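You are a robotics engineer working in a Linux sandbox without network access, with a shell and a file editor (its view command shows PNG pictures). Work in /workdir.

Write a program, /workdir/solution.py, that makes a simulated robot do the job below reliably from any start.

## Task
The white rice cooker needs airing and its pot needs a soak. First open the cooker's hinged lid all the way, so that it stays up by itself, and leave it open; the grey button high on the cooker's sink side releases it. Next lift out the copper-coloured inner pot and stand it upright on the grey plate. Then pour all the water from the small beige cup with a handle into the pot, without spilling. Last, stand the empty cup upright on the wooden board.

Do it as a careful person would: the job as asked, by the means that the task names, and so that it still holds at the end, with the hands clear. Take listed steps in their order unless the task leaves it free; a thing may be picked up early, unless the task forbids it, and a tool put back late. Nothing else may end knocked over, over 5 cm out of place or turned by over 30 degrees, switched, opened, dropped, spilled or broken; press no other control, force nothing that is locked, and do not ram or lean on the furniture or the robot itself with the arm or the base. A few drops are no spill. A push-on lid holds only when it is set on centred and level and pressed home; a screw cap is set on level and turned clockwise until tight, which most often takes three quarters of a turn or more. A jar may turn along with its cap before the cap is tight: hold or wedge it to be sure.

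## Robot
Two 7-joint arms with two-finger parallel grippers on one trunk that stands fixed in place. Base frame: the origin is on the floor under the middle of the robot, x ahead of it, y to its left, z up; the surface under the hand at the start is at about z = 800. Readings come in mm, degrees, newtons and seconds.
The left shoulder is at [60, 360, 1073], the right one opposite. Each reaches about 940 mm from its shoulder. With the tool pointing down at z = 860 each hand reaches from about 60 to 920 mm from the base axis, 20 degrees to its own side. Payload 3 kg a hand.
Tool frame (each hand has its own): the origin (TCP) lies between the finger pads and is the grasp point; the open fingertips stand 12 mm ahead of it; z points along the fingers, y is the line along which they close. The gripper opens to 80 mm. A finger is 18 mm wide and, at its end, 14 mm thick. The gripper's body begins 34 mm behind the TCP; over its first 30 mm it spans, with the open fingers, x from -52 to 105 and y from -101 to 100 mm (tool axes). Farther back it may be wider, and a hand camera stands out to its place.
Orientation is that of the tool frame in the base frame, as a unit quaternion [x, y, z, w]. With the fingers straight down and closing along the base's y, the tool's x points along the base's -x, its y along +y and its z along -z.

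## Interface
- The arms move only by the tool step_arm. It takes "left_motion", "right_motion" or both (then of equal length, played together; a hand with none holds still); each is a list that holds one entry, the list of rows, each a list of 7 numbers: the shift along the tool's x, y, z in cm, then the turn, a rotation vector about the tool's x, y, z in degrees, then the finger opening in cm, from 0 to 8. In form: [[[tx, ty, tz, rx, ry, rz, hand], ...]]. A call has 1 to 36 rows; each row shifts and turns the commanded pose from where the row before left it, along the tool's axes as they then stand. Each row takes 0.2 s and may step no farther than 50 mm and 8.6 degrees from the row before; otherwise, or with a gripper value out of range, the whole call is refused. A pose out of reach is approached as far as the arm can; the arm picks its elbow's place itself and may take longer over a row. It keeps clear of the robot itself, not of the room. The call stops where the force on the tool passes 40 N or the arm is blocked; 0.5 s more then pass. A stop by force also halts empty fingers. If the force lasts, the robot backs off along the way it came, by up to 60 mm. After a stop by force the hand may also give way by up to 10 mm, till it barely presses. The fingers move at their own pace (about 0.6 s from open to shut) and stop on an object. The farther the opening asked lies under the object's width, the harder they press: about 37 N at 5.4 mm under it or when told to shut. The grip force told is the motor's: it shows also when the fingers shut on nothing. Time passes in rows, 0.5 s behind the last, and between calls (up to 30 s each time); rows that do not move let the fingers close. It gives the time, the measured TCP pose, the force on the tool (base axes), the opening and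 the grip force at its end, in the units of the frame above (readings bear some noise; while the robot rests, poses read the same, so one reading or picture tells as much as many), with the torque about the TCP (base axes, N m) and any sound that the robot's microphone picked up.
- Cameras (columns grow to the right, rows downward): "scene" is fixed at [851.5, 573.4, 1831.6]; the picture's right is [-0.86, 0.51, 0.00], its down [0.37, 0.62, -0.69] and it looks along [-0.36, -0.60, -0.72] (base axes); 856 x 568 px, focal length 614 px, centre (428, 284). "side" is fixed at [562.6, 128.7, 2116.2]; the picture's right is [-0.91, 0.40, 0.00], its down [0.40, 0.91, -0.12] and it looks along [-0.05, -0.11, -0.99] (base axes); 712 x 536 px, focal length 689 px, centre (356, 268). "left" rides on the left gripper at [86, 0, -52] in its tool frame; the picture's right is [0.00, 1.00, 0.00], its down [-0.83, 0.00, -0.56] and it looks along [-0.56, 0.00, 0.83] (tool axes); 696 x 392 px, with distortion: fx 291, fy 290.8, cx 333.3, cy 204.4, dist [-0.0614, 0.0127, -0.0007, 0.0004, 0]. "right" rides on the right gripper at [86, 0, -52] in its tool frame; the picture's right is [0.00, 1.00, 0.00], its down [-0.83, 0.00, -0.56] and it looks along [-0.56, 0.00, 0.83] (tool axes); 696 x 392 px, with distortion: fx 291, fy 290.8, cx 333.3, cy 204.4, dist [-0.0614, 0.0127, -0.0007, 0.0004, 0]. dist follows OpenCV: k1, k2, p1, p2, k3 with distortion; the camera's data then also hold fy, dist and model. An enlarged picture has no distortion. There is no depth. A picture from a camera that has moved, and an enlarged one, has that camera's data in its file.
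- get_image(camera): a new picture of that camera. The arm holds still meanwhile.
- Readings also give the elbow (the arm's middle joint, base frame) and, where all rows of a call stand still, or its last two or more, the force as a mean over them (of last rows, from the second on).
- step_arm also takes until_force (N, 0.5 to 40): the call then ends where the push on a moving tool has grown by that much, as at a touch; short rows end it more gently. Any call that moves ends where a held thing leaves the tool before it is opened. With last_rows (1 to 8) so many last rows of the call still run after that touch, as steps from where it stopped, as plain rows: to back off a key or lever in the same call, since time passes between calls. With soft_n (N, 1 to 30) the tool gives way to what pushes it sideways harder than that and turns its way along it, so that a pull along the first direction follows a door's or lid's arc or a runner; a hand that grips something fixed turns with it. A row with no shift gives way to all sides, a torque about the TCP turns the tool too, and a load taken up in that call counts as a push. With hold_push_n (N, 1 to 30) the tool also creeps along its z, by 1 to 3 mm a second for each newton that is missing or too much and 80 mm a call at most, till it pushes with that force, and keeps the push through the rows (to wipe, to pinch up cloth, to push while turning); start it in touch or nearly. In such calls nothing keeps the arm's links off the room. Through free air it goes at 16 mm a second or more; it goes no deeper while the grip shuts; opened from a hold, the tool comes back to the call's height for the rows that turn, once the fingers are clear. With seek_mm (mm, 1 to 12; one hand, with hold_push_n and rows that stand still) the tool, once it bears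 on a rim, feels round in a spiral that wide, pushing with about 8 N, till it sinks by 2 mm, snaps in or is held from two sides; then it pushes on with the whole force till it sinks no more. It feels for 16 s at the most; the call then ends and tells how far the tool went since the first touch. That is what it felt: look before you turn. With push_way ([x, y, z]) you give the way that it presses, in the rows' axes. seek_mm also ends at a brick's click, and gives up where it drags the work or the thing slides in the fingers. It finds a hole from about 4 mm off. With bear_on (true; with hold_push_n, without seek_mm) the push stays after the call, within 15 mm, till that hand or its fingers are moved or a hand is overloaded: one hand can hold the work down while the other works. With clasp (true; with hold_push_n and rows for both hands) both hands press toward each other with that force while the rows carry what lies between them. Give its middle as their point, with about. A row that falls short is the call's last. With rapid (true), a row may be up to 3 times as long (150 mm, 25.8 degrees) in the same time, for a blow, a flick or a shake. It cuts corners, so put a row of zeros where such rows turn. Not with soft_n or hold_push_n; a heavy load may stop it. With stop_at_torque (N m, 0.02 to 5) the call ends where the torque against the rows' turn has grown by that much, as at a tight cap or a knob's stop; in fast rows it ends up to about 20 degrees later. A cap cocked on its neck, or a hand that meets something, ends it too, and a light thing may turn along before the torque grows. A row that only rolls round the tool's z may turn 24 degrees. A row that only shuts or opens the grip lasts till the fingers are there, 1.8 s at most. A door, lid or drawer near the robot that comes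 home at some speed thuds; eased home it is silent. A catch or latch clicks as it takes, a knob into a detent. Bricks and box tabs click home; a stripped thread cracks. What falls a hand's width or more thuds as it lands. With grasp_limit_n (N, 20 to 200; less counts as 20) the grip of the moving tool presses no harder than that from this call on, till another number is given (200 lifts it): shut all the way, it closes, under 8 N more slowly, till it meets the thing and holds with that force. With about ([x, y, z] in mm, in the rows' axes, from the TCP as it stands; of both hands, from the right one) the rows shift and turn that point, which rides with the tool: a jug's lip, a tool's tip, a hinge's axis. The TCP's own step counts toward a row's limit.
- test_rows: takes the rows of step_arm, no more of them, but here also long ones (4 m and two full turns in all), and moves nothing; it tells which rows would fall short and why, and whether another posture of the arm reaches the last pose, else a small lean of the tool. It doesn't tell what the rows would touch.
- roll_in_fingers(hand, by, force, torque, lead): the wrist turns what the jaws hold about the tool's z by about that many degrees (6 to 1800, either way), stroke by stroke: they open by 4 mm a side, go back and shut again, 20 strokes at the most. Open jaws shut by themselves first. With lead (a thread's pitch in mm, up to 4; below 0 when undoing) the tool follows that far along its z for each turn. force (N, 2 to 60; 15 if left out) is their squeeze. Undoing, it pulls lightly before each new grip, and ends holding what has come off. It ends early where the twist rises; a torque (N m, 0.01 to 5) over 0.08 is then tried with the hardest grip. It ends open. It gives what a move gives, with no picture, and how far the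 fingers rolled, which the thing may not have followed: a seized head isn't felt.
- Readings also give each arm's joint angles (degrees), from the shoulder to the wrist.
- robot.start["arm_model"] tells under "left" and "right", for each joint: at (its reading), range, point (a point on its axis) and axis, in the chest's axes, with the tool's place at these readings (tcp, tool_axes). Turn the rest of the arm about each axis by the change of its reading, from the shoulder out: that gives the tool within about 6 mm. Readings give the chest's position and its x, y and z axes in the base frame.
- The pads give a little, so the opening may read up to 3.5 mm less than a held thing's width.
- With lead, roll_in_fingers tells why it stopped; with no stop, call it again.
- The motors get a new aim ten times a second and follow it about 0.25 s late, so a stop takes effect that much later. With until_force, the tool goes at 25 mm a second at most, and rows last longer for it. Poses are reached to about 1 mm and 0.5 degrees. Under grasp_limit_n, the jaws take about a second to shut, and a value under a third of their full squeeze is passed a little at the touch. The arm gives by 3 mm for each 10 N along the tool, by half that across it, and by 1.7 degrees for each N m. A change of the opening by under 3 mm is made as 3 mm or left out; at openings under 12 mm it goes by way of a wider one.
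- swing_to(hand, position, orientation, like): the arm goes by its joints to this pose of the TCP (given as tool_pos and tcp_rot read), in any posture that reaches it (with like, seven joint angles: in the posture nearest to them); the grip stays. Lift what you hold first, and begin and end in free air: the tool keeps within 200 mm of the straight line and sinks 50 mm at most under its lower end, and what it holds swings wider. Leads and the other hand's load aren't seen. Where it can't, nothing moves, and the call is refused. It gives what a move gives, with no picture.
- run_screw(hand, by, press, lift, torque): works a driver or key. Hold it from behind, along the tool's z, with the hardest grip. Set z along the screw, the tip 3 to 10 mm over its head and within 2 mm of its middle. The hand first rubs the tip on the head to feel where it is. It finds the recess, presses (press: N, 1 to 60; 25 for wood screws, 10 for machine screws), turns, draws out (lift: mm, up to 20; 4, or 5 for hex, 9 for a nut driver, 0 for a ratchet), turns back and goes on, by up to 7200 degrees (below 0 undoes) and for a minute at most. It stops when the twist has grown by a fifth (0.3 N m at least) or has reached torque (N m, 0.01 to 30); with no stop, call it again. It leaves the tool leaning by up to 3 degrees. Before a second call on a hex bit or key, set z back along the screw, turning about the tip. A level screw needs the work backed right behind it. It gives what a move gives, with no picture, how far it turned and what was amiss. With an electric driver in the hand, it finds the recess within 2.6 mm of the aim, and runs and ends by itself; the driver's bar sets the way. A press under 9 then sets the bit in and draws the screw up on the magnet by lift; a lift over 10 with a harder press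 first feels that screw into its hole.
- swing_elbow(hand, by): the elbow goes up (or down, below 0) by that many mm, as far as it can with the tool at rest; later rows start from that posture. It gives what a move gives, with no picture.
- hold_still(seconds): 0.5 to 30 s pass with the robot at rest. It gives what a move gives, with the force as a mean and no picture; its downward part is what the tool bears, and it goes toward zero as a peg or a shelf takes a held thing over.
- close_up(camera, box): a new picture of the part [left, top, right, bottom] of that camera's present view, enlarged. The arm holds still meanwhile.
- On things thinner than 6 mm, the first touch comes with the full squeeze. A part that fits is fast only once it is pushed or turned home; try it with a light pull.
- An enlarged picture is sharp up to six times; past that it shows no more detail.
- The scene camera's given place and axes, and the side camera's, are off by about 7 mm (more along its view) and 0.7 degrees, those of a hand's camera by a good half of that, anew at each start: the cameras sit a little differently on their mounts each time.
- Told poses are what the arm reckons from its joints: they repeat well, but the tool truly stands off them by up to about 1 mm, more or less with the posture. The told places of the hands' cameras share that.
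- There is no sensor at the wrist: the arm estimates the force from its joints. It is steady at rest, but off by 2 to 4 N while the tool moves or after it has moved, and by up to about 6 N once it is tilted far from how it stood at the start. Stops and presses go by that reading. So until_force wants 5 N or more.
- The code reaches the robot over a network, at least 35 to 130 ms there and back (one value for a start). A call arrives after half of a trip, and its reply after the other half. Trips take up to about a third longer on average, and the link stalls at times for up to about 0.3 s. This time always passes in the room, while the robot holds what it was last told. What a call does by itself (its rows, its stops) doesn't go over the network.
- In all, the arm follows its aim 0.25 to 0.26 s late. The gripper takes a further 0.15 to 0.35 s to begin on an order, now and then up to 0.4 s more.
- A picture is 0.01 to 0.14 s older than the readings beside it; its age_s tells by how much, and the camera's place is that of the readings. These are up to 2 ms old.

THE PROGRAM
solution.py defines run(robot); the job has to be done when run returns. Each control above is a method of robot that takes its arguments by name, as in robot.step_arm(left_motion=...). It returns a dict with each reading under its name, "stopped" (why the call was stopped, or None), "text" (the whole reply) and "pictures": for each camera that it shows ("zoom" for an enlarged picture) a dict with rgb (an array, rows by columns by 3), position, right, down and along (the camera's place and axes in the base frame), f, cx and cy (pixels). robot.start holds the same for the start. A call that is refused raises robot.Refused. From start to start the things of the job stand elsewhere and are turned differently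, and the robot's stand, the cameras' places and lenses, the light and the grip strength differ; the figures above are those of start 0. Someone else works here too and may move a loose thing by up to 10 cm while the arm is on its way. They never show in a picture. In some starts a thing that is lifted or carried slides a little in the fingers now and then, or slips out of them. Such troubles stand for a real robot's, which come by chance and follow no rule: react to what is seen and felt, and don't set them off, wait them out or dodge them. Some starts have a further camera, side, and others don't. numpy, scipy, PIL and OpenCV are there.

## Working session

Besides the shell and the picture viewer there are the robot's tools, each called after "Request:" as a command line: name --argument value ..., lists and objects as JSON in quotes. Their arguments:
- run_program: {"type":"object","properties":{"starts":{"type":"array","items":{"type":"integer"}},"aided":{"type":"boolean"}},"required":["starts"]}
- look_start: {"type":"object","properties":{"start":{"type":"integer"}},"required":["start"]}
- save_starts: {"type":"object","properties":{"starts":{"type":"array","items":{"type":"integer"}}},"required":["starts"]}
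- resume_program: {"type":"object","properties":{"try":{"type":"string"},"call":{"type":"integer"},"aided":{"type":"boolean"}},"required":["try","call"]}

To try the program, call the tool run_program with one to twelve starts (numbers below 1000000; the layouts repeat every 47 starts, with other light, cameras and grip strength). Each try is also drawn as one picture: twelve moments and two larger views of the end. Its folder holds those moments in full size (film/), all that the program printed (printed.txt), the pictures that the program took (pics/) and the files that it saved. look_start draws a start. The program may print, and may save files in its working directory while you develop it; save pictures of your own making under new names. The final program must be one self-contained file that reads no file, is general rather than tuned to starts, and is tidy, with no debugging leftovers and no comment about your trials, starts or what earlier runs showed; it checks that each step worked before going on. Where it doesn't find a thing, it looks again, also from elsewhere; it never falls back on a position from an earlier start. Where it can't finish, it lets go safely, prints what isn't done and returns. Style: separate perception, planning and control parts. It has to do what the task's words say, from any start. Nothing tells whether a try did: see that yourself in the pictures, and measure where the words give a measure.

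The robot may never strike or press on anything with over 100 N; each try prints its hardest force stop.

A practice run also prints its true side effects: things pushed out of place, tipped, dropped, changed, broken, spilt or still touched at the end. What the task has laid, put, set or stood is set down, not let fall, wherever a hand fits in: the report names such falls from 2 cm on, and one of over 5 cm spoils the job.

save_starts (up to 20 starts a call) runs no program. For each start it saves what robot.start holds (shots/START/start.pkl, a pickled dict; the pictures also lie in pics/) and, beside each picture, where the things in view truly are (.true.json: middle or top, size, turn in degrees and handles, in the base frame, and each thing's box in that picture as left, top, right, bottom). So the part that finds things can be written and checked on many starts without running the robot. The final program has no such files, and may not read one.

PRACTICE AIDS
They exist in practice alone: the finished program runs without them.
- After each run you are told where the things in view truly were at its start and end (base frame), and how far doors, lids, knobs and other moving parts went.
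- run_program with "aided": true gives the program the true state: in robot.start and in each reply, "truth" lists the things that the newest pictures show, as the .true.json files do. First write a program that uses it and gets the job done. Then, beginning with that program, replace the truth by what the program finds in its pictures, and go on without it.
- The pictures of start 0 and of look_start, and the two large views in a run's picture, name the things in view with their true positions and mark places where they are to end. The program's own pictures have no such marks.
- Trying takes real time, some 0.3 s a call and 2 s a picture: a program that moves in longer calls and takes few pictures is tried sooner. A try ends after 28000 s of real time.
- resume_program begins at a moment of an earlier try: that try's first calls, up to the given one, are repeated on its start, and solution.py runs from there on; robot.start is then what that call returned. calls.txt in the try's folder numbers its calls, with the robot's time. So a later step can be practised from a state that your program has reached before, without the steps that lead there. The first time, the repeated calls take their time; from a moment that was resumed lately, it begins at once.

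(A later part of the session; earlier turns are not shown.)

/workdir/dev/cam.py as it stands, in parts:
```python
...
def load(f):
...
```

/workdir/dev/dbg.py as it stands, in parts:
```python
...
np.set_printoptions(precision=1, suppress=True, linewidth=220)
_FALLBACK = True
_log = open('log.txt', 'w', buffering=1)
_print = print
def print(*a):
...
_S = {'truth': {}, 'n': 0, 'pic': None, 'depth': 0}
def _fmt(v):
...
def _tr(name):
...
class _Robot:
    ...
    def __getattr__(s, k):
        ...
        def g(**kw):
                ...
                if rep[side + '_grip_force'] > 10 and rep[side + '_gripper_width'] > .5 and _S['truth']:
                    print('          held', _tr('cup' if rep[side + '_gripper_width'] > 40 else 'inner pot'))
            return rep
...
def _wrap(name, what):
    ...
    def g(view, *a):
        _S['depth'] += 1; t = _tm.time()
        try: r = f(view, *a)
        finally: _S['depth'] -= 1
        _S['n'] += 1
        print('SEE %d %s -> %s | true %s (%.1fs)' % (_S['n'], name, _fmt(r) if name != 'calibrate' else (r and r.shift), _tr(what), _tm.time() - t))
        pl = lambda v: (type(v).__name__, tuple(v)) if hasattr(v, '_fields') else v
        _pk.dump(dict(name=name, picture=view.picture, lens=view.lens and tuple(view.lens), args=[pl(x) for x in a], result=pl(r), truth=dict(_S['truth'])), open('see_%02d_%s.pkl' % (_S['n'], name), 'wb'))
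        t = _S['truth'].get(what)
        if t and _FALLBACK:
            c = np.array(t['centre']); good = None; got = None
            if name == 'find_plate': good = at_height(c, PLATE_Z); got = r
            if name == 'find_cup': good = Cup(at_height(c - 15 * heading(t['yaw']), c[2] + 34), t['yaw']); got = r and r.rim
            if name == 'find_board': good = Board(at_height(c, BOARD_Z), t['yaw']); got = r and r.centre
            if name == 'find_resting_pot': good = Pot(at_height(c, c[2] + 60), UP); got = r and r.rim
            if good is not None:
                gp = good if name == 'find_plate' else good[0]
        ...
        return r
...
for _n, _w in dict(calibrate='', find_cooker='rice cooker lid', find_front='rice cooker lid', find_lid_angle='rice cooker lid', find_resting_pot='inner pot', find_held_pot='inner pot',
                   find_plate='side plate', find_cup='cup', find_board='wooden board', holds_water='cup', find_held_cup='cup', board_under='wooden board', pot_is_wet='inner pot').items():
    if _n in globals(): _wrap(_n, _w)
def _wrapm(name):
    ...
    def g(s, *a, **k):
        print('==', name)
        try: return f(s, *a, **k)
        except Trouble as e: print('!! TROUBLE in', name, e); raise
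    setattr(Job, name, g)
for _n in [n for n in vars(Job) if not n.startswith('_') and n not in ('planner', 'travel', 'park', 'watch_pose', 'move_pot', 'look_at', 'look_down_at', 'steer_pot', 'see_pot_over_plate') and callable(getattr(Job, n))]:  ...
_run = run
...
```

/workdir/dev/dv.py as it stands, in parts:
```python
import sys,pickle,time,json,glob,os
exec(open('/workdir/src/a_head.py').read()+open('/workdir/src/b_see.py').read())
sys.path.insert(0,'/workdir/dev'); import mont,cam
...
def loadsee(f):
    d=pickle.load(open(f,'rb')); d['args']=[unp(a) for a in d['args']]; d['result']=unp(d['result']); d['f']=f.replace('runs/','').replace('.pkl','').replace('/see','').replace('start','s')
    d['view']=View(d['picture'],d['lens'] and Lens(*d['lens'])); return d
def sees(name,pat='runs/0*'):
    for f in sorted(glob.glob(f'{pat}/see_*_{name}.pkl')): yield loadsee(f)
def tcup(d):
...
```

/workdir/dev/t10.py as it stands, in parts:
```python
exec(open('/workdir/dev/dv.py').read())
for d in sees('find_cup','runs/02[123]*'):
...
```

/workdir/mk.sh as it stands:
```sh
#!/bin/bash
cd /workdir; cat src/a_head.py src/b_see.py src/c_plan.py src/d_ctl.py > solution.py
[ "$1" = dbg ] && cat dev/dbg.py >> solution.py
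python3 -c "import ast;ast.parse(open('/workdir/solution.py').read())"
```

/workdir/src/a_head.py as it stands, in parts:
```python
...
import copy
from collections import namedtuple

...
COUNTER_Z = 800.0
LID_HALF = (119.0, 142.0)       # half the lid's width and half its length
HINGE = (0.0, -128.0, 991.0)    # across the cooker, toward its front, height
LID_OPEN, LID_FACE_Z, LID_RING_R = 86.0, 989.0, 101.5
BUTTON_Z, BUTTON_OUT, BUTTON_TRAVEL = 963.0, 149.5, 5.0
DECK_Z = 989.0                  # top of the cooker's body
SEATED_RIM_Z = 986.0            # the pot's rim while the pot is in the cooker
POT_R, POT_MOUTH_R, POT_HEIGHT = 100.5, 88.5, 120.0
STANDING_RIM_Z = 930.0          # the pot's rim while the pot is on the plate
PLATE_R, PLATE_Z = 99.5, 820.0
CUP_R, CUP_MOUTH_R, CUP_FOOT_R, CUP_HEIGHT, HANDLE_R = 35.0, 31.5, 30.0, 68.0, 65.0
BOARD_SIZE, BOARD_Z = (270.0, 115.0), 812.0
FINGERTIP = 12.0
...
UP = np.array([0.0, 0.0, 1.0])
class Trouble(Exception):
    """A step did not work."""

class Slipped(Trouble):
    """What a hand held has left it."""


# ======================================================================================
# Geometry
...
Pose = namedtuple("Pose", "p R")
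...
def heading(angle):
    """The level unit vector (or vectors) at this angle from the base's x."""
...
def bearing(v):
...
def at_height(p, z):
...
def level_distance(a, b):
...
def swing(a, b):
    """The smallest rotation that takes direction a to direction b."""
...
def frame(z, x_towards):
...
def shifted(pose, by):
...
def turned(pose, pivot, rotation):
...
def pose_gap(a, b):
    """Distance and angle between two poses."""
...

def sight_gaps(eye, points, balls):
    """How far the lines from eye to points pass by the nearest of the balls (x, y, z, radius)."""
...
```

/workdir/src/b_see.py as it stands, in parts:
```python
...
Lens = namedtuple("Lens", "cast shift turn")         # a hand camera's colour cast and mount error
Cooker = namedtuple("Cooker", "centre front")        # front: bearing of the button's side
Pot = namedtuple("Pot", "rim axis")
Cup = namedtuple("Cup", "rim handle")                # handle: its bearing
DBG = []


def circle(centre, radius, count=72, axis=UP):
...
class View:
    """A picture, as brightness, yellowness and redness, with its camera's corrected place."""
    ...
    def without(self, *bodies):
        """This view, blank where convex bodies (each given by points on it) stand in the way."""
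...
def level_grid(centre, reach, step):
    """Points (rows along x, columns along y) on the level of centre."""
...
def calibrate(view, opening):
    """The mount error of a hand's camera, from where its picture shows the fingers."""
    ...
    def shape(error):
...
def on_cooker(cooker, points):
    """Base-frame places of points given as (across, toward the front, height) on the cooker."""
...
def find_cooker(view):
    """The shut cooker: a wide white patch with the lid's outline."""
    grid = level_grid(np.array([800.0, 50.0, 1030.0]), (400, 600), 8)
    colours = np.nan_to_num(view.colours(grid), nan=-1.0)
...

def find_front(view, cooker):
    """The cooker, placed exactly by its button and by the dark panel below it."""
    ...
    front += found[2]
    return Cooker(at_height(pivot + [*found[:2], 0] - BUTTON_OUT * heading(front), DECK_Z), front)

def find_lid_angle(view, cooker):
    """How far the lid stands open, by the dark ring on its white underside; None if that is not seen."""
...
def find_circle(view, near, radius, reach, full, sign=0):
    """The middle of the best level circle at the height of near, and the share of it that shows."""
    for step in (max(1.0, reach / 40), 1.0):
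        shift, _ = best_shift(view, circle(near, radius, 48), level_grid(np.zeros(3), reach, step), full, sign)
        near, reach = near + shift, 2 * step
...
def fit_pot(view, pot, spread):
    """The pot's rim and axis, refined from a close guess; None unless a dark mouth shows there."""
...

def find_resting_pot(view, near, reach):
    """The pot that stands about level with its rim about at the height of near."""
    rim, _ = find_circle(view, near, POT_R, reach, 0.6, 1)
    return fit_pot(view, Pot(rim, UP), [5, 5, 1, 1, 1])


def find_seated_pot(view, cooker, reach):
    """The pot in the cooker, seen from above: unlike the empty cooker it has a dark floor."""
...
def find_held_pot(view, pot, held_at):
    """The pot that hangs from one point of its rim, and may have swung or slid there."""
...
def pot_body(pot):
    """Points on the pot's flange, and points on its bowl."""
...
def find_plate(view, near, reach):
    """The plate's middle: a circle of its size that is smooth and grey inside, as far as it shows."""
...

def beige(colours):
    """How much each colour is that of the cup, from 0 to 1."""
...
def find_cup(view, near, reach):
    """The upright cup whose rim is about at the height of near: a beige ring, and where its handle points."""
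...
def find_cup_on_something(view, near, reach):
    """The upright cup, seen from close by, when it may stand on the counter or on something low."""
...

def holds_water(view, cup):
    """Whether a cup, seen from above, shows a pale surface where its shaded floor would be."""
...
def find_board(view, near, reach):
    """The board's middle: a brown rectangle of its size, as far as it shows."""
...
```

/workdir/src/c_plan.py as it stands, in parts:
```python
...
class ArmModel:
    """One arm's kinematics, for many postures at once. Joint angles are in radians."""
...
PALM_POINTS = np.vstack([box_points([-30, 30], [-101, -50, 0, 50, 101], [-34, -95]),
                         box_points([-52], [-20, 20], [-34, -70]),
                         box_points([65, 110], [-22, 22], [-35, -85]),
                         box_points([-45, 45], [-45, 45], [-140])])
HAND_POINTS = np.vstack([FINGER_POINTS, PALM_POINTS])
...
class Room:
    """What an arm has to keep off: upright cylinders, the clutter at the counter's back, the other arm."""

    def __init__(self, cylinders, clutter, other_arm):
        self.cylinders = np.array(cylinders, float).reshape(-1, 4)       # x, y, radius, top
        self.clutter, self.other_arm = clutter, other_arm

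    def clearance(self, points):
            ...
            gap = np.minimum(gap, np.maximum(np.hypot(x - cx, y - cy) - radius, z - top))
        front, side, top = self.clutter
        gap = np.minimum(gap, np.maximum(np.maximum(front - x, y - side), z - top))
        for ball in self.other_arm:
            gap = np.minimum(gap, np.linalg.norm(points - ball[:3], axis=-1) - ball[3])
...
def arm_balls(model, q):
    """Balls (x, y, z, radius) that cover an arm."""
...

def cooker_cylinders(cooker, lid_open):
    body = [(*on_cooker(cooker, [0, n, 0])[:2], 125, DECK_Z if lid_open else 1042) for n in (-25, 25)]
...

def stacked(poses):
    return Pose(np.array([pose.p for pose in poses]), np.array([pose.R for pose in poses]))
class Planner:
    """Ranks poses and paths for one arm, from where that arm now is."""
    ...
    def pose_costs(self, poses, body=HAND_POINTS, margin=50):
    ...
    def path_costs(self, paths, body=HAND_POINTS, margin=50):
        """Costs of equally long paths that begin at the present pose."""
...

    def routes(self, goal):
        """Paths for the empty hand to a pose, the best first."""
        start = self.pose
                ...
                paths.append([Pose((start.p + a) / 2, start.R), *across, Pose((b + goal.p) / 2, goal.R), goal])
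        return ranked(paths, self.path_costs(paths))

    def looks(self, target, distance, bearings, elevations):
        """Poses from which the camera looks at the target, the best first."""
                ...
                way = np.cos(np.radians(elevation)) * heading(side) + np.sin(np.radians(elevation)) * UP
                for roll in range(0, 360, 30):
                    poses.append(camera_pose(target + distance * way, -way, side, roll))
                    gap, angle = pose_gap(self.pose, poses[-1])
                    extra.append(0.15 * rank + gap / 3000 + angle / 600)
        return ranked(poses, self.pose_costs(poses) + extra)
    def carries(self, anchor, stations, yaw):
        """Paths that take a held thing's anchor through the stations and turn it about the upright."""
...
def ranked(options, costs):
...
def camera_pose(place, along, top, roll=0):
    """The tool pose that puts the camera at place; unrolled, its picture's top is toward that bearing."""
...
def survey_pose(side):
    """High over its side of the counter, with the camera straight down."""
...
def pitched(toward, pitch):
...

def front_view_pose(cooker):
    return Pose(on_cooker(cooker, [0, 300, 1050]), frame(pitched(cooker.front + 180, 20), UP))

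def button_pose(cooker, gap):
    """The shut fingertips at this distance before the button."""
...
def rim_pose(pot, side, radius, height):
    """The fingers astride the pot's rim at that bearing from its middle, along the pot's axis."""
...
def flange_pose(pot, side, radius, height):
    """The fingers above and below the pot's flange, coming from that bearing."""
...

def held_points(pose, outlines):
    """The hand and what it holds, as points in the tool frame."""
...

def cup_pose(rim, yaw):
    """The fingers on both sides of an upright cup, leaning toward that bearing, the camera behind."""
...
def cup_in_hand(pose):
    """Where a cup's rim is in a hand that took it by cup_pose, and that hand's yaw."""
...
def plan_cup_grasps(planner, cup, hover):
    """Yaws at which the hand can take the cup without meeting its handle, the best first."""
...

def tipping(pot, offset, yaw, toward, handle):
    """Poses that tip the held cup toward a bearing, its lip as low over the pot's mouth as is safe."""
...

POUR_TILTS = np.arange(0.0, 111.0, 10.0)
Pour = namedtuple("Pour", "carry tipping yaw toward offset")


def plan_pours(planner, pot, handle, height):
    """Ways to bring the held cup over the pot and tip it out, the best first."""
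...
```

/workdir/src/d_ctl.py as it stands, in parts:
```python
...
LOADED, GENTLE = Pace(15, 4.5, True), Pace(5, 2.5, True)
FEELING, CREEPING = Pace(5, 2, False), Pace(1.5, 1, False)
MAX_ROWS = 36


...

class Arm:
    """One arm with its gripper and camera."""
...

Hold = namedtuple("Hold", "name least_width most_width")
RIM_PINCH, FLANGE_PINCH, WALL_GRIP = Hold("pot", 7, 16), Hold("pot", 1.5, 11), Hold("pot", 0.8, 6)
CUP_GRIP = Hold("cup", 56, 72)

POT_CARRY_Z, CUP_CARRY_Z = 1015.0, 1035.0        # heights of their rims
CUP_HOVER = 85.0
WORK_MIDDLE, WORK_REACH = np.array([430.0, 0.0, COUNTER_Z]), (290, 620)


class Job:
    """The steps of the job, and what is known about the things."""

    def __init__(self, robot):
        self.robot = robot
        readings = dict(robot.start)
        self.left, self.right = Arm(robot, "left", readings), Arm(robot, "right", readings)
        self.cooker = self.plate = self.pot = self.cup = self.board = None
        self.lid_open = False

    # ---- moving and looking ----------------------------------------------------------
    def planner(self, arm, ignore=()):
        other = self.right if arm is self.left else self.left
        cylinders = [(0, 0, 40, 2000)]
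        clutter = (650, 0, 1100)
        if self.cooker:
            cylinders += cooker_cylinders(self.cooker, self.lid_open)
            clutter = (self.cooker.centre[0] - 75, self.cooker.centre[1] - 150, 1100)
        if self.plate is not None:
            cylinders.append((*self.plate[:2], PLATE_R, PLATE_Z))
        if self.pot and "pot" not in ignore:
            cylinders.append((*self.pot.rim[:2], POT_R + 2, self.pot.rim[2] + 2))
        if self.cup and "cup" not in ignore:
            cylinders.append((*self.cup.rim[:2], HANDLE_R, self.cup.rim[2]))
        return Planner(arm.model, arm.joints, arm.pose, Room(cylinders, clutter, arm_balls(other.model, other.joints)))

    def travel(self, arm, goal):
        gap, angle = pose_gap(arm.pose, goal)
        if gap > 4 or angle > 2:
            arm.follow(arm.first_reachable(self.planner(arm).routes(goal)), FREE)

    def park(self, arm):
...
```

```bash
cd /workdir && python3 - <<'E'
import json,glob
for t in json.load(open(glob.glob('shots/0/pics/*scene*.true.json')[0]))['things']: print(t)
E
for r in runs/02[123]*; do grep -B1 "held" $r/log.txt | grep -o " [lr]  2 p.* w[0-9.]*" | grep -o "w[0-9.]*" | tr '\n' ' '; echo; done; grep -h -A12 "Trouble\|slipped\|left the tool" runs/022_start7/log.txt | cut -c1-220 | head -20; cat runs/022_start7/printed.txt
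```

```text
{'name': 'rice cooker lid', 'centre': [817.0, 60.0, 1016.0], 'handles': [[796.0, 196.0, 1016.0]], 'moves': 'turns', 'axis': [0.99, 0.16, 0.0], 'pivot': [837.0, -67.0, 991.0], 'now': 1.5, 'shut_open': [0.0, 86.0], 'box': [160, 362, 358, 557]}
{'name': 'side plate', 'centre': [388.0, 228.0, 810.0], 'size': [200.0, 197.0, 20.0], 'yaw': -68.0, 'tilt': 0, 'foot_top_z': [800.0, 820.0], 'box': [487, 412, 600, 516]}
{'name': 'cup', 'centre': [355.0, 8.0, 834.0], 'size': [100.0, 70.0, 68.0], 'yaw': 60.0, 'tilt': 0, 'foot_top_z': [800.0, 868.0], 'box': [470, 332, 505, 384]}
{'name': 'wooden board', 'centre': [557.0, -347.0, 806.0], 'size': [270.0, 115.0, 12.0], 'yaw': 113.0, 'tilt': 0, 'foot_top_z': [800.0, 812.0], 'box': [259, 258, 383, 343]}






w11.6 w7.8 w3.1 w68.3 
w11.5 w7.0 w2.8 w68.0 
w11.3 w7.1 w2.9 w68.2 
w11.6 w7.8 w2.9 w68.3 
w11.5 w7.4 w3.0 w67.7 
w11.5 w8.1 w3.0 w68.3 
w11.5 
w11.5 w7.0 w2.8 w67.9 
w11.5 w6.7 w2.8 w68.0 
w11.6 w7.4 w2.9 w66.8 
w11.5 w7.9 w2.9 w68.4 
w11.4 w7.3 w2.9 w68.1 
w11.5 w7.4 w3.0 w67.3 
  163.2 r 25 p[ 395.2   -1.6 1021.9] w35.4 F[ 1  1 -2] q[ 28 -14  18 148  48  27 -73] stopped in row 25 (right hand): the held thing left the tool; the commanded ['heard: thud']
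!! TROUBLE in stand_cup the cup slipped out of the right hand
!! TROUBLE in stand_cup the cup slipped out of the right handgrep: runs/021_start0/log.txt: No such file or directory
grep: runs/021_start2/log.txt: No such file or directory
grep: runs/021_start3/log.txt: No such file or directory
grep: runs/021_start4/log.txt: No such file or directory
grep: runs/021_start5/log.txt: No such file or directory
grep: runs/021_start6/log.txt: No such file or directory
```

```bash
cd /workdir && python3 - <<'E'
p='src/b_see.py'; s=open(p).read()
s=s.replace('''    for step in (max(1.0, reach / 40), 1.0):
''','''    for step in (np.clip(np.max(reach) / 40, 1, 4), 1.0):
''')
s=s.replace('''def find_resting_pot(view, near, reach):
    """The pot that stands about level with its rim about at the height of near."""
    rim, _ = find_circle(view, near, POT_R, reach, 0.6, 1)
    return fit_pot(view, Pot(rim, UP), [5, 5, 1, 1, 1])
''','''def find_resting_pot(view, near, reach, slack=1):
    """The pot that stands about level, with its rim within about slack of the height of near."""
    rim, _ = find_circle(view, near, POT_R, reach, 0.6, 1)
    return fit_pot(view, Pot(rim, UP), [5, 5, slack, slack, slack])
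''')
s=s.replace('''def beige(colours):''','''def find_pot_and_plate(view, pot, near):
    """A pot that was found in this view, and the plate as far as it shows beside that pot."""
    plate = None if pot is None else find_plate(view.without(*pot_body(pot)), near, MOVED_REACH)
    return None if plate is None else (pot, plate)


def beige(colours):''')
s=s.replace('''def holds_water(view, cup):''','''def cup_body(cup):
    """Points on the cup and its handle, with a margin."""
    points = [circle(cup.rim + rise * UP, CUP_R + 2, 16).points for rise in (3, -CUP_HEIGHT - 10)]
    if cup.handle is not None:
        points += [circle(cup.rim + (HANDLE_R - 6) * heading(cup.handle) - depth * UP, 10, 8).points for depth in (3, 62)]
    return np.vstack(points)


def holds_water(view, cup):''')
s=s.replace('''Cup = namedtuple("Cup", "rim handle")                # handle: its bearing
''','''Cup = namedtuple("Cup", "rim handle")                # handle: its bearing
MOVED_REACH = 130.0                                  # how far round its last place a thing is looked for
''')
open(p,'w').write(s)

p='src/c_plan.py'; s=open(p).read()
s=s.replace('''    """What an arm has to keep off: upright cylinders, the clutter at the counter's back, the other arm."""

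    def __init__(self, cylinders, clutter, other_arm):
        self.cylinders = np.array(cylinders, float).reshape(-1, 4)       # x, y, radius, top
        self.clutter, self.other_arm = clutter, other_arm
''','''    """What an arm has to keep off: the counter, things on it, its cluttered far right, the other arm."""

    def __init__(self, cylinders, corners, other_arm):
        self.cylinders = cylinders          # x, y, radius, top
        self.corners = corners              # least x, greatest y, top
        self.other_arm = other_arm          # x, y, z, radius
''')
s=s.replace('''        front, side, top = self.clutter
        gap = np.minimum(gap, np.maximum(np.maximum(front - x, y - side), z - top))
''','''        for front, side, top in self.corners:
            gap = np.minimum(gap, np.maximum(np.maximum(front - x, y - side), z - top))
''')
a=s.index('def cooker_cylinders'); b=s.index('def stacked(')
s=s[:a]+'''def furnished_room(cooker, plate, pot, cup, other_arm):
    """The room with the things whose places are known; the space that the lid swings into counts as taken."""
    cylinders, corners = [(0, 0, 40, 2000)], [(650, 0, 1100)]
    if cooker:
        x, y, _ = cooker.centre
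        corners = [(x - 75, y - 150, 1100), (x - 250, y - 590, 885)]
        cylinders += [(*on_cooker(cooker, [0, n, 0])[:2], 125, DECK_Z if cooker.open else 1042) for n in (-25, 25)]
        cylinders += [(*on_cooker(cooker, [u, -152, 0])[:2], 36, 1262) for u in (-85, -30, 30, 85)]
    if plate is not None:
        cylinders.append((*plate[:2], PLATE_R, PLATE_Z))
    if pot:
        cylinders.append((*pot.rim[:2], POT_R + 2, pot.rim[2] + 2))
    if cup:
        cylinders.append((*cup.rim[:2], HANDLE_R, cup.rim[2]))
    return Room(cylinders, corners, other_arm)


def work_area(cooker):
    """The middle of the counter between robot and cooker, and how far it reaches in x and y."""
    near, far = 170.0, cooker.centre[0] - 110
    return np.array([(near + far) / 2, 0, COUNTER_Z]), ((far - near) / 2, 680)


'''+s[b:]
s=s.replace('''    def routes(self, goal):
        """Paths for the empty hand to a pose, the best first."""''','''    def routes(self, goal, then=()):
        """Paths for the empty hand to a pose from which it can go on to further ones, the best first."""''')
s=s.replace('''        return ranked(paths, self.path_costs(paths))

    def looks''','''        return ranked(paths, self.path_costs([[*path, *then] for path in paths]))

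    def looks''')
s=s.replace('''                for roll in range(0, 360, 30):
                    poses.append(camera_pose(target + distance * way, -way, side, roll))
                    gap, angle = pose_gap(self.pose, poses[-1])
                    extra.append(0.15 * rank + gap / 3000 + angle / 600)''','''                eye = target + distance * way
                blocked = sight_gap(eye, target, self.room.other_arm) < 20
                for roll in range(0, 360, 30):
                    poses.append(camera_pose(eye, -way, side, roll))
                    gap, angle = pose_gap(self.pose, poses[-1])
                    extra.append(0.15 * rank + gap / 3000 + angle / 600 + 3 * blocked)''')
a=s.index('def held_points'); b=s.index('def cup_pose(')
s=s[:a]+'''def seated_pot(cooker):
    return Pot(at_height(cooker.centre, SEATED_RIM_Z), UP)


def handover_sides(cooker):
    """The bearings from the pot's middle at which the left and the right hand take it."""
    return cooker.front + 38, cooker.front + 109


def watch_pose(cooker):
    """Beside the cooker, where the right hand sees pot and lid and is ready to help."""
    return flange_pose(seated_pot(cooker), handover_sides(cooker)[1], 215, 115)


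def helping_poses(cooker, pot):
    """The right hand's way from its watch to the flange of the raised pot."""
    side = handover_sides(cooker)[1]
    return [flange_pose(pot, side, 140, 3), flange_pose(pot, side, 103, 1)]


POT_RAISE, POT_GRIP_R, POT_GRIP_DEPTH = 55.0, 91.0, 22.0
POT_CARRY_Z = 1015.0            # height of its rim


def plan_pot_grasps(planner, pot, hover):
    """Bearings at which the hand can take the wall of a pot that stands free, the best first."""
    sides = range(0, 360, 20)
    low, high = (planner.pose_costs([rim_pose(pot, side, POT_GRIP_R, height) for side in sides], margin=20)
                 for height in (-POT_GRIP_DEPTH, hover))
    return ranked(sides, low + high)


def plan_pot_carry(planner, pot, cooker, plate):
    """Paths that bring the held pot over the plate and leave the right camera a view of it, the best first."""
    goal = at_height(plate, POT_CARRY_Z)
    if level_distance(pot.rim, cooker.centre) < 200:
        start = on_cooker(cooker, [-255, 25, pot.rim[2]])
    else:
        start = at_height(pot.rim, POT_CARRY_Z)
    stations = [start, at_height(start + 0.4 * (goal - start), POT_CARRY_Z), goal]
    paths = [path + [shifted(path[-1], (STANDING_RIM_Z + 40 - POT_CARRY_Z) * UP)]
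             for yaw in range(0, 360, 15) for path in planner.carries(pot.rim, stations, yaw)]
    hides = [0.3 * max(0, np.cos(np.radians(bearing(path[-1].p - plate) + 100))) for path in paths]
    body = np.vstack([HAND_POINTS, (np.vstack(pot_body(pot))[::2] - planner.pose.p) @ planner.pose.R])
    return [path[:-1] for path in ranked(paths, planner.path_costs(paths, body, 25) + hides)]


CUP_LEAN, CUP_GRIP_DEPTH = 30.0, 15.0
CUP_LOW_Z, CUP_HIGH_Z = 920.0, 1030.0       # heights of its rim: over the counter, over the pot


'''+s[b:]
a=s.index('POUR_TILTS = np.arange'); 
s=s[:a]+'''def cup_stations(start, goal, pot):
    """The way of the held cup's rim: low over the counter, and high where the hand is near the pot."""
    ends = np.linspace(start, goal, 40)
    gaps = np.hypot(*(ends - pot.rim)[:, :2].T)
    heights = np.interp(gaps, [240, 340], [CUP_HIGH_Z, CUP_LOW_Z])
    bends = np.flatnonzero(np.diff((gaps > 240) + 0.5 * (gaps > 340))) + 1
    return [at_height(ends[k], heights[k]) for k in (0, *bends, -1)]


def plan_pours(planner, pot, handle):
    """Ways to bring the held cup over the pot and tip it out, the best first."""
    rim, held_yaw = cup_in_hand(planner.pose)
    nearer = heading(bearing(planner.model.shoulder - pot.rim))
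    stations = cup_stations(rim, pot.rim, pot)
    pours, extra = [], []
    for yaw in range(0, 360, 20):
        for aside, offset in ((0, 0), (40, 0), (-40, 0), (40, 25), (-40, 25)):
            poses = tipping(pot, offset * nearer, yaw, yaw + aside, handle)
            above = at_height(cup_in_hand(poses[0])[0], CUP_HIGH_Z)
            for carry in planner.carries(rim, [*stations[:-1], above], yaw - held_yaw):
                pours.append(Pour(carry, poses, yaw, yaw + aside, offset * nearer))
                extra.append(0.4 * bool(aside) + 0.6 * bool(offset))
    return ranked(pours, planner.path_costs([pour.carry + pour.tipping for pour in pours], PALM_POINTS, 20) + extra)


def plan_cup_carry(planner, pot, rim):
    """Paths that bring the held cup upright over the place where its rim is to be, the best first."""
    start, _ = cup_in_hand(planner.pose)
    stations = cup_stations(start, rim, pot)
    paths = [path + [shifted(path[-1], rim - stations[-1])]
             for yaw in range(0, 360, 15) for path in planner.carries(start, stations, yaw)]
    return [path[:-1] for path in ranked(paths, planner.path_costs(paths, margin=30))]

'''
s=s.replace('''def tipping(pot, offset''','''POUR_TILTS = np.arange(0.0, 111.0, 10.0)
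Pour = namedtuple("Pour", "carry tipping yaw toward offset")


def tipping(pot, offset''')
open(p,'w').write(s)

p='src/a_head.py'; s=open(p).read()
a=s.index('def sight_gaps')
s=s[:a]+'''def sight_gap(eye, target, balls):
    """How far the line from eye to target passes by the nearest of the balls (x, y, z, radius)."""
    balls, line = np.array(balls), target - eye
    along = np.clip((balls[:, :3] - eye) @ line / (line @ line), 0, 1)
    return (np.linalg.norm(eye + along[:, None] * line - balls[:, :3], axis=1) - balls[:, 3]).min()


'''
s=s.replace("from collections import namedtuple","from collections import Counter, namedtuple")
open(p,'w').write(s)

p='src/b_see.py'; s=open(p).read()
s=s.replace('''Cooker = namedtuple("Cooker", "centre front")        # front: bearing of the button's side''','''Cooker = namedtuple("Cooker", "centre front open", defaults=[False])     # front: the button's bearing''')
s=s.replace("    return Cooker(at_height(pivot + [*found[:2], 0] - BUTTON_OUT * heading(front), DECK_Z), front)","    return Cooker(at_height(pivot + [*found[:2], 0] - BUTTON_OUT * heading(front), DECK_Z), front, cooker.open)")
open(p,'w').write(s)

p='src/d_ctl.py'; s=open(p).read()
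a=s.index('class Arm:')
s=s[:a]+'''Hold = namedtuple("Hold", "name least_width most_width")
RIM_PINCH, FLANGE_PINCH, WALL_GRIP = Hold("pot", 7, 16), Hold("pot", 1.5, 11), Hold("pot", 0.8, 6)
CUP_GRIP = Hold("cup", 56, 72)


class Arm:
    """One arm with its gripper and camera."""

    def __init__(self, robot, side, readings):
        self.robot, self.side, self.readings = robot, side, readings
        self.model = ArmModel(robot.start, side)
        self.opening = self.loose_opening = min(self.width, 80.0)
        self.held = None
        self.lens = None

    @property
    def pose(self):
        return Pose(np.array(self.readings[self.side + "_tool_pos"], float),
                    Rotation.from_quat(self.readings[self.side + "_tcp_rot"]).as_matrix())

    @property
    def joints(self):
        return np.radians(self.readings[self.side + "_joint angles"])

    @property
    def width(self):
        return self.readings[self.side + "_gripper_width"]

    def heard(self, sound):
        return any(sound in line for line in self.readings["text"].splitlines() if "heard" in line)

    def _step(self, rows, **options):
        self.readings.update(self.robot.step_arm(**{self.side + "_motion": [rows]}, **options))
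        stopped = self.readings["stopped"]
        if self.held and ("left the tool" in (stopped or "") or self.width < self.held.least_width):
            name = self.held.name
            self.release()
            raise Trouble(f"the {name} slipped out of the {self.side} hand")
        return stopped

    def _play(self, poses, pace, **options):
        for run in paced([self.pose, *poses], pace):
            stopped = self._step(rows_between(run, self.opening), **options)
            if stopped:
                return stopped
        return None

    def reaches(self, poses):
        rows = rows_between([self.pose, *poses], self.opening)
        return "every row is in reach" in self.robot.test_rows(**{self.side + "_motion": [rows]})["text"]

    def first_reachable(self, options, path=lambda option: option):
        for option in options[:12]:
            if self.reaches(path(option)):
                return option
        raise Trouble(f"the {self.side} arm has no way to where it is needed")

    def follow(self, poses, pace):
        stopped = self._play(poses, pace)
        gap, angle = pose_gap(self.pose, poses[-1])
        if stopped or gap > 12 or angle > 5:
            raise Trouble(f"the {self.side} hand did not get where it was sent ({stopped or 'out of reach'})")

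    def move(self, pose, pace=NEAR):
        self.follow([pose], pace)

    def shift(self, by, pace=NEAR):
        self.move(shifted(self.pose, by), pace)

    def feel(self, pose, pace=CREEPING, force=6):
        """Go toward a pose; tell whether a touch ended the move."""
        return bool(self._play([pose], pace, until_force=force))

    def wait(self, seconds):
        self._step([[0, 0, 0, 0, 0, 0, self.opening / 10]] * round(seconds / 0.2))

    def set_fingers(self, opening):
        self.held = None
        if opening != self.opening:
            self.opening = opening
            self.wait(0.4)

    def grasp(self, hold):
        self.loose_opening = self.opening
        self.set_fingers(0)
        if not hold.least_width <= self.width <= hold.most_width:
            self.release()
            raise Trouble(f"the {self.side} hand has no proper hold of the {hold.name}")
        self.held = hold

    def release(self):
        self.set_fingers(self.loose_opening)

    def set_down(self, depth, pace=CREEPING):
        """Lower what is held, by depth at most, till it rests; then let go and rise."""
        if not self.feel(shifted(self.pose, -depth * UP), pace):
            raise Trouble(f"the {self.held.name} met nothing to stand on")
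        self.release()
        self.shift(70 * UP, FEELING)

    def look(self):
        picture = self.robot.get_image(camera=self.side)["pictures"][self.side]
        return View(picture, self.lens)


def seen(found, what):
    if found is None:
        raise Trouble(f"{what} is not to be seen")
    return found


POT_HOVER, CUP_HOVER = 70.0, 85.0
CENTRED = 25.0                  # how far off the middle of plate or board a thing may stand
MAX_FAILURES = 4                # of one step


class Job:
    """The steps of the job, and what is known about the things."""

    def __init__(self, robot):
        self.robot = robot
        readings = dict(robot.start)
        self.arms = self.left, self.right = Arm(robot, "left", readings), Arm(robot, "right", readings)
        self.cooker = self.plate = self.pot = self.cup = self.board = None
        self.handle = None          # of the held cup: its bearing from the hand's yaw
        self.pot_in_cooker = True
        self.lid_open = self.pot_on_plate = self.poured = self.cup_on_board = self.reviewed = False

    # ---- the order of the steps ------------------------------------------------------
    def next_step(self):
        if not self.lid_open:
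            return self.open_lid if self.cooker else self.survey
        if self.pot_in_cooker:
            return self.lift_pot
        if not self.pot_on_plate:
            return self.stand_pot if self.left.held else self.take_pot
        if self.right.held:
            return self.stand_cup if self.poured else self.pour
        if not (self.poured and self.cup_on_board):
            return self.take_cup
        return None if self.reviewed else self.review

    def undone(self):
        parts = ((self.lid_open, "opening the lid"), (self.pot_on_plate, "standing the pot on the plate"),
                 (self.poured, "pouring the water into the pot"), (self.cup_on_board, "standing the cup on the board"))
        return [words for done, words in parts if not done]

    def work(self):
        """Do step after step, taking up again what goes wrong, and end with both hands clear."""
        failures = Counter()
        while (step := self.next_step()) and failures[step] < MAX_FAILURES:
            if not self.attempt(step):
                failures[step] += 1
                for arm in sorted(self.arms, key=lambda arm: bool(arm.held)):
                    if self.pot_in_cooker or not arm.held:
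                        self.attempt(self.withdraw, arm)
        for arm in self.arms:
            self.attempt(self.withdraw, arm)
            if not arm.held:
                self.attempt(self.park, arm)

    def attempt(self, action, *arguments):
        try:
            action(*arguments)
        except (Trouble, self.robot.Refused) as trouble:
            print(f"Trouble: {trouble}.")
            return False
        return True

    def withdraw(self, arm):
        """Set down what a hand holds, and take the hand out from among the things."""
        if arm.held is CUP_GRIP:
            self.carry_cup(self.cup.rim)
        if arm.held:
            if arm.feel(shifted(arm.pose, -350 * UP), FEELING):
                arm.release()
        for _ in range(2):
            hand = arm.pose.p + HAND_POINTS @ arm.pose.R.T
            if not arm.held and self.planner(arm).room.clearance(hand).min() < 30:
                arm.feel(shifted(arm.pose, -60 * arm.pose.R[:, 2]), FEELING, force=12)

    # ---- moving and looking ----------------------------------------------------------
    def planner(self, arm, handled=None):
        """A planner that keeps the arm off everything known but the thing that it is to handle."""
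        other = self.right if arm is self.left else self.left
        pot, cup = (None if thing is handled else thing for thing in (self.pot, self.cup))
        room = furnished_room(self.cooker, self.plate, pot, cup, arm_balls(other.model, other.joints))
        return Planner(arm.model, arm.joints, arm.pose, room)

    def travel(self, arm, goal, then=()):
        gap, angle = pose_gap(arm.pose, goal)
        if gap > 4 or angle > 2:
            routes = self.planner(arm).routes(goal, then)
            arm.follow(arm.first_reachable(routes, lambda route: [*route, *then]), FREE)

    def park(self, arm):
        self.travel(arm, survey_pose(arm.side))

    def look_at(self, arm, target, distance, find, bearings=range(0, 360, 45), elevations=(85, 72, 60)):
        """What find sees of a target, from up to three different places."""
        tried = []
        for pose in self.planner(arm).looks(target, distance, bearings, elevations):
            if len(tried) < 3 and all(np.linalg.norm(pose.p - other) > 0.3 * distance for other in tried):
                tried.append(pose.p)
                self.travel(arm, pose)
                found = find(arm.look())
                if found is not None:
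                    return found
        return None

    def search(self, find, height, *arms):
        """Look for a thing all over the counter from above; failing that, over its parts from nearer by."""
        middle, reach = work_area(self.cooker)

        def anywhere(view):
            return find(view, at_height(middle, height), reach)

        for arm in arms:
            self.park(arm)
            found = anywhere(arm.look())
            if found is not None:
                return found
        for y in (0, -300, 300):
            found = self.look_at(arms[0], middle + [0, y, 0], 450, anywhere)
            if found is not None:
                return found
        return None

    def survey(self):
        """Calibrate the hand cameras and find the cooker."""
        for arm in self.arms:
            picture = self.robot.start["pictures"][arm.side]
            arm.lens = arm.lens or calibrate(View(picture), arm.width)
            self.cooker = self.cooker or find_cooker(View(picture, arm.lens))
        for arm in self.arms:
            if arm.lens is None:
                self.park(arm)
                arm.lens = calibrate(arm.look(), arm.width)
        self.cooker = self.cooker or self.look_at(self.left, COOKER_REGION, 520, find_cooker, (150, 170, 190), (50, 40))
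        seen(self.cooker, "the cooker")

    # ---- the lid ---------------------------------------------------------------------
    def open_lid(self):
        """Press the button, unless that is done, and see that the lid has sprung up all the way."""
        if not self.cooker.open:
            self.press_button()
        self.watch()
        angle = find_lid_angle(self.right.look(), self.cooker)
        self.lid_open = angle is not None and angle > LID_OPEN - 5
        self.cooker = self.cooker._replace(open=self.lid_open)
        if not self.lid_open:
            raise Trouble("the lid does not stand fully open")

    def press_button(self):
        left = self.left
        left.set_fingers(0)
        self.travel(left, front_view_pose(self.cooker))
        for gap in (45, 8):
            self.cooker = seen(self.find_button(), "the cooker's button")
            left.move(button_pose(self.cooker, gap))
        for depth, force in ((BUTTON_TRAVEL + 1, 9), (BUTTON_TRAVEL + 4, 11), (BUTTON_TRAVEL + 7, 13)):
            left.feel(button_pose(self.cooker, -depth), force=force)
            if left.heard("click"):
                break
        left.follow([button_pose(self.cooker, 50), front_view_pose(self.cooker)], NEAR)

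    def find_button(self):
        """The cooker, placed by its front; if that does not show, from a little farther off."""
        for aside in (0, -60, 60):
            if aside:
                self.travel(self.left, front_view_pose(self.cooker, aside))
            cooker = find_front(self.left.look(), self.cooker)
            if cooker:
                return cooker
        return None

    def watch(self):
        raised = Pot(seated_pot(self.cooker).rim + POT_RAISE * UP, UP)
        self.travel(self.right, watch_pose(self.cooker), helping_poses(self.cooker, raised))

    # ---- the pot ---------------------------------------------------------------------
    def lift_pot(self):
        """Take the pot by its wall and lift it clear of the cooker.

        In the cooker only the edge of its flange can be pinched. So the left hand raises the pot by
        that, and the right hand holds it for a moment while the left takes a firm grip lower down.
        """
        left, right = self.arms
        left_side, right_side = handover_sides(self.cooker)
        left.set_fingers(30)
        right.set_fingers(26)
        self.pot = None
        self.watch()
        self.travel(left, rim_pose(seated_pot(self.cooker), left_side, RIM_PINCH_R, 120))
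        self.pot = find_seated_pot(left.look(), self.cooker, MOVED_REACH)
        if self.pot is None:
            self.pot_in_cooker = False
            raise Trouble("the pot is not to be seen in the cooker")
        self.cooker = self.cooker._replace(centre=at_height(self.pot.rim, DECK_Z))
        left.follow([rim_pose(self.pot, left_side, RIM_PINCH_R, height) for height in (60, 20)], NEAR)
        left.feel(rim_pose(self.pot, left_side, RIM_PINCH_R, 1))
        left.grasp(RIM_PINCH)
        pinch = self.pot.rim + RIM_PINCH_R * heading(left_side) + POT_RAISE * UP
        self.move_pot([shifted(left.pose, POT_RAISE * UP)], GENTLE)
        self.pot = seen(find_held_pot(right.look(), self.pot, pinch), "the raised pot")

        before, astride = helping_poses(self.cooker, self.pot)
        right.move(before)
        right.feel(astride, FEELING)
        right.grasp(FLANGE_PINCH)
        left.release()
        left.feel(Pose(at_height(left.pose.p - 6 * heading(left_side), DECK_Z + FINGERTIP + 4), left.pose.R), FEELING)
        left.grasp(WALL_GRIP)
        right.release()
        right.follow([shifted(right.pose, 40 * heading(right_side)), watch_pose(self.cooker)], NEAR)

        self.pot = Pot(left.pose.p + POT_GRIP_DEPTH * UP - 89 * heading(left_side), UP)
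        self.pot = seen(self.find_gripped_pot(right.look()), "the pot in the hand")
        self.steer_pot(at_height(self.cooker.centre, self.pot.rim[2] + 5))
        self.steer_pot(at_height(self.cooker.centre, DECK_Z + POT_HEIGHT + 25))
        self.pot_in_cooker = False

    def take_pot(self):
        """Pick up the pot from wherever on the counter it stands."""
        left = self.left
        left.set_fingers(44)
        self.right.set_fingers(80)
        self.park(self.right)
        self.pot = self.search(lambda *where: find_resting_pot(*where, 5), STANDING_RIM_Z - 5, left, self.right)
        if self.pot is None:
            self.pot_in_cooker = True
            raise Trouble("the pot is not to be seen on the counter")
        side = plan_pot_grasps(self.planner(left, self.pot), self.pot, POT_HOVER)[0]
        self.travel(left, rim_pose(self.pot, side, POT_GRIP_R, POT_HOVER + 50))
        self.pot = seen(find_resting_pot(left.look(), self.pot.rim, MOVED_REACH, 5), "the pot")
        left.follow([rim_pose(self.pot, side, POT_GRIP_R, height) for height in (POT_HOVER, 30)], NEAR)
        if left.feel(rim_pose(self.pot, side, POT_GRIP_R, -POT_GRIP_DEPTH), FEELING):
            raise Trouble("the fingers met the pot")
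        left.grasp(WALL_GRIP)
        self.steer_pot(at_height(self.pot.rim, POT_CARRY_Z))

    def find_gripped_pot(self, view):
        return find_held_pot(view, self.pot, self.left.pose.p + POT_GRIP_DEPTH * UP)

    def steer_pot(self, rim):
        """Bring the held pot upright, with its rim's middle at that place."""
        upright = turned(self.left.pose, self.pot.rim, swing(self.pot.axis, UP))
        self.move_pot([shifted(upright, rim - self.pot.rim)], GENTLE)

    def move_pot(self, poses, pace):
        before = self.left.pose
        try:
            self.left.follow(poses, pace)
        finally:
            spin = self.left.pose.R @ before.R.T
            self.pot = Pot(self.left.pose.p + spin @ (self.pot.rim - before.p), spin @ self.pot.axis)

    def look_at_plate(self, find_pot):
        """The pot and the plate under it, seen from the side."""
        return self.look_at(self.right, self.plate + 70 * UP, 430,
                            lambda view: find_pot_and_plate(view, find_pot(view), self.plate),
                            range(-130, -50, 15), (33, 40))

    def stand_pot(self):
        left, right = self.arms
        right.set_fingers(80)
        if self.plate is None:
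            self.plate = seen(self.search(lambda view, *where: find_plate(view.without(*pot_body(self.pot)), *where),
                                          PLATE_Z, right), "the plate")
            middle, reach = work_area(self.cooker)
            self.cup = self.cup or find_cup(right.look(), middle + CUP_HEIGHT * UP, reach)
        for _ in range(3):
            if level_distance(self.pot.rim, self.plate) > CENTRED:
                paths = plan_pot_carry(self.planner(left, self.pot), self.pot, self.cooker, self.plate)
                self.move_pot(left.first_reachable(paths), LOADED)
            found, self.plate = self.look_at_plate(self.find_gripped_pot), None
            self.pot, self.plate = seen(found, "the plate under the pot")
            if level_distance(self.pot.rim, self.plate) <= CENTRED:
                break
        else:
            raise Trouble("the pot does not come over the plate")
        self.steer_pot(at_height(self.plate, STANDING_RIM_Z + 16))
        left.set_down(36)
        self.pot = Pot(at_height(self.plate, STANDING_RIM_Z), UP)
        self.park(left)
        self.check_pot()

    def check_pot(self):
        self.pot_on_plate = False
        found = self.look_at_plate(lambda view: find_resting_pot(view, self.pot.rim, MOVED_REACH))
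        self.pot, self.plate = seen(found, "the pot on the plate")
        if level_distance(self.pot.rim, self.plate) > CENTRED:
            raise Trouble("the pot stands off the plate's middle")
        self.pot_on_plate = True

    # ---- the cup ---------------------------------------------------------------------
    def take_cup(self):
        right = self.right
        right.set_fingers(80)
        self.cup_on_board = False
        if self.board is None:
            self.board = seen(self.search(find_board, BOARD_Z, right), "the board")
        near = seen(self.cup or self.search(find_cup, COUNTER_Z + CUP_HEIGHT, right, self.left), "the cup").rim

        def with_handle(view):
            cup = find_cup_on_something(view, near, MOVED_REACH)
            return cup if cup and cup.handle is not None else None

        self.cup = self.look_at(right, near, 260, with_handle)
        cup = seen(self.cup, "the cup")
        yaws = plan_cup_grasps(self.planner(right, cup), cup, CUP_HOVER)
        self.travel(right, cup_pose(cup.rim + CUP_HOVER * UP, yaws[0]), [cup_pose(cup.rim, yaws[0])])
        yaw = yaws[0]
        close = find_cup(right.look(), cup.rim, 12)
        if close is None or level_distance(close.rim, cup.rim) > 8:
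            raise Trouble("the cup has moved")
        right.move(cup_pose(close.rim + 40 * UP, yaw))
        if right.feel(cup_pose(close.rim, yaw), FEELING):
            raise Trouble("the fingers met the cup")
        right.grasp(CUP_GRIP)
        self.handle = cup.handle - yaw
        right.shift(30 * UP, GENTLE)

    def look_past_cup(self):
        rim, yaw = cup_in_hand(self.right.pose)
        return self.right.look().without(cup_body(Cup(rim, yaw + self.handle)))

    def pour(self):
        right = self.right
        for _ in range(3):
            pours = plan_pours(self.planner(right, self.cup), self.pot, self.handle)
            pour = right.first_reachable(pours, lambda option: option.carry + option.tipping)
            right.follow(pour.carry, LOADED)
            expected = self.pot.rim

            def find(view):
                return find_resting_pot(view, expected, MOVED_REACH)

            self.pot = seen(find(self.look_past_cup()) or self.look_at(self.left, expected, 400, find,
                                                                       range(60, 150, 20), (40, 50)), "the pot")
            if level_distance(self.pot.rim, expected) < CENTRED:
                break
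        else:
            raise Trouble("the cup does not come over the pot")
        poses = tipping(self.pot, pour.offset, pour.yaw, pour.toward, self.handle)
        right.move(poses[0], GENTLE)
        try:
            right.follow(poses[1:], TIPPING)
            right.wait(2.0)
            self.poured = True
        finally:
            if right.held:
                reached = np.argmin([pose_gap(right.pose, pose)[1] for pose in poses])
                right.follow(poses[reached::-1], RIGHTING)

    def carry_cup(self, rim):
        """Bring the held cup to hang a little above where its rim is to be."""
        right = self.right
        right.follow(right.first_reachable(plan_cup_carry(self.planner(right, self.cup), self.pot, rim)), LOADED)
        above = cup_pose(rim + 45 * UP, cup_in_hand(right.pose)[1])
        if pose_gap(right.pose, above)[0] > 10:
            right.move(above, LOADED)

    def stand_cup(self):
        right = self.right
        if self.board is None:
            self.board = seen(self.search(find_board, BOARD_Z, self.left), "the board")
        for _ in range(3):
            expected = self.board
            self.carry_cup(expected + CUP_HEIGHT * UP)
            self.board = find_board(self.look_past_cup(), expected, MOVED_REACH)
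            if level_distance(seen(self.board, "the board under the cup"), expected) < CENTRED:
                break
        else:
            raise Trouble("the cup does not come over the board")
        rim = self.board + CUP_HEIGHT * UP
        right.move(cup_pose(rim + 18 * UP, cup_in_hand(right.pose)[1]), GENTLE)
        self.cup = Cup(rim, None)
        right.set_down(32)
        self.check_cup()

    def check_cup(self):
        def cup_board_and_water(view):
            cup = find_cup_on_something(view, self.cup.rim, MOVED_REACH)
            board = None if cup is None else find_board(view.without(cup_body(cup)), self.board, MOVED_REACH)
            return None if board is None else (cup, board, holds_water(view, cup))

        found = self.look_at(self.right, self.cup.rim, 260, cup_board_and_water)
        self.cup, self.board, water = seen(found, "the cup on the board")
        self.poured = not water
        self.cup_on_board = level_distance(self.cup.rim, self.board) < CENTRED
        if water or not self.cup_on_board:
            raise Trouble("water is left in the cup" if water else "the cup stands off the board's middle")

    def review(self):
        """See that the pot still stands where it was put."""
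        self.park(self.right)
        self.park(self.left)
        pot = find_resting_pot(self.left.look(), self.pot.rim, MOVED_REACH)
        if pot is None or level_distance(pot.rim, self.plate) > CENTRED:
            self.check_pot()
        self.reviewed = True


def run(robot):
    job = Job(robot)
    job.work()
    undone = job.undone()
    print(f"Not done: {', '.join(undone)}." if undone else "Done.")
'''
s=s.replace('''FEELING, CREEPING = Pace(5, 2, False), Pace(1.5, 1, False)
''','''FEELING, CREEPING = Pace(5, 2, False), Pace(1.5, 1, False)
TIPPING, RIGHTING = Pace(8, 3.2, False), Pace(16, 6, False)
''')
open(p,'w').write(s)

p='src/a_head.py'; s=open(p).read()
s=s.replace('''

class Slipped(Trouble):
    """What a hand held has left it."""
''','')
s=s.replace('''LID_HALF = (119''','''COOKER_REGION = np.array([790.0, 70.0, 1030.0])     # middle of the counter's back part, at the lid's height
LID_HALF = (119''')
open(p,'w').write(s)
p='src/b_see.py'; s=open(p).read()
s=s.replace("level_grid(np.array([800.0, 50.0, 1030.0]), (400, 600), 8)","level_grid(COOKER_REGION, (400, 600), 8)")
open(p,'w').write(s)
p='src/c_plan.py'; s=open(p).read()
s=s.replace('''def front_view_pose(cooker):
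    return Pose(on_cooker(cooker, [0, 300, 1050]), frame(pitched(cooker.front + 180, 20), UP))''','''def front_view_pose(cooker, aside=0):
    return Pose(on_cooker(cooker, [aside, 300, 1050]), frame(pitched(cooker.front + 180, 20), UP))''')
s=s.replace("POT_RAISE, POT_GRIP_R, POT_GRIP_DEPTH = 55.0, 91.0, 22.0\n","RIM_PINCH_R, POT_RAISE = 94.5, 55.0\nPOT_GRIP_R, POT_GRIP_DEPTH = 91.0, 22.0\n")
open(p,'w').write(s)

p='dev/dbg.py'; s=open(p).read()
a=s.index("        t = _S['truth'].get(what)\n"); b=s.index("        return r\n    globals()")
s=s[:a]+'''        t = _S['truth'].get(what)
        if t:
            c = np.array(t['centre']); got = r[0] if isinstance(r, tuple) else r
            if what == 'cup': c = c - 15 * heading(t['yaw'])
            if name not in ('holds_water', 'find_lid_angle', 'find_cooker', 'find_front', 'calibrate'):
                if got is None: print('!! MISSED', _S['n'], name)
                elif level_distance(got, c) > 15: print('!! WRONG', _S['n'], name, _fmt(got - c))
'''+s[b:]
s=s.replace("_FALLBACK = True\n","")
s=s.replace("        _S['depth'] += 1; t = _tm.time()\n","        if _S['depth']: return f(view, *a)\n        _S['depth'] += 1; t = _tm.time(); DBG.clear()\n")
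s=s.replace("(%.1fs)' % (","(%.1fs) %s' % (").replace("_tm.time() - t))","_tm.time() - t, np.round(np.hstack([np.ravel(x) for x in DBG] or [0]), 2).tolist()))")
s=s.replace("find_held_cup='cup', board_under='wooden board', pot_is_wet='inner pot'","find_seated_pot='inner pot', find_cup_on_something='cup'")
s=s.replace("result=pl(r), truth","result=pl(r), blank=np.packbits(np.isnan(view.colour[..., 0])), truth")
s=s.replace("        try: return f(s, *a, **k)\n        except Trouble as e: print('!! TROUBLE in', name, e); raise\n","        return f(s, *a, **k)\n")
s=s.replace("('planner', 'travel', 'park', 'watch_pose', 'move_pot', 'look_at', 'look_down_at', 'steer_pot', 'see_pot_over_plate')","('planner', 'travel', 'park', 'watch', 'move_pot', 'look_at', 'steer_pot', 'attempt', 'next_step', 'undone', 'work', 'find_gripped_pot', 'look_past_cup', 'look_at_plate', 'find_button')")
s=s.replace("""                    print('          held', _tr('cup' if rep[side + '_gripper_width'] > 40 else 'inner pot'))""","""                    w = 'cup' if rep[side + '_gripper_width'] > 40 else 'inner pot'; t = _S['truth'].get(w)
                    rel = t and (np.array(t['centre']) - rep[side + '_tool_pos']) @ Rotation.from_quat(rep[side + '_tcp_rot']).as_matrix()
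                    print('          held', _tr(w), 'in tool', rel)""")
open(p,'w').write(s)
p='dev/dv.py'; s=open(p).read()
s=s.replace("Lens(*d['lens'])); return d","Lens(*d['lens']))\n    if 'blank' in d: c=d['view'].colour; c[np.unpackbits(d['blank'])[:c[...,0].size].reshape(c.shape[:2])>0]=np.nan\n    return d")
open(p,'w').write(s)
E
./mk.sh dbg; python3 -m pyflakes solution.py 2>&1 | head
```

```text
python3.13: No module named pyflakes
```

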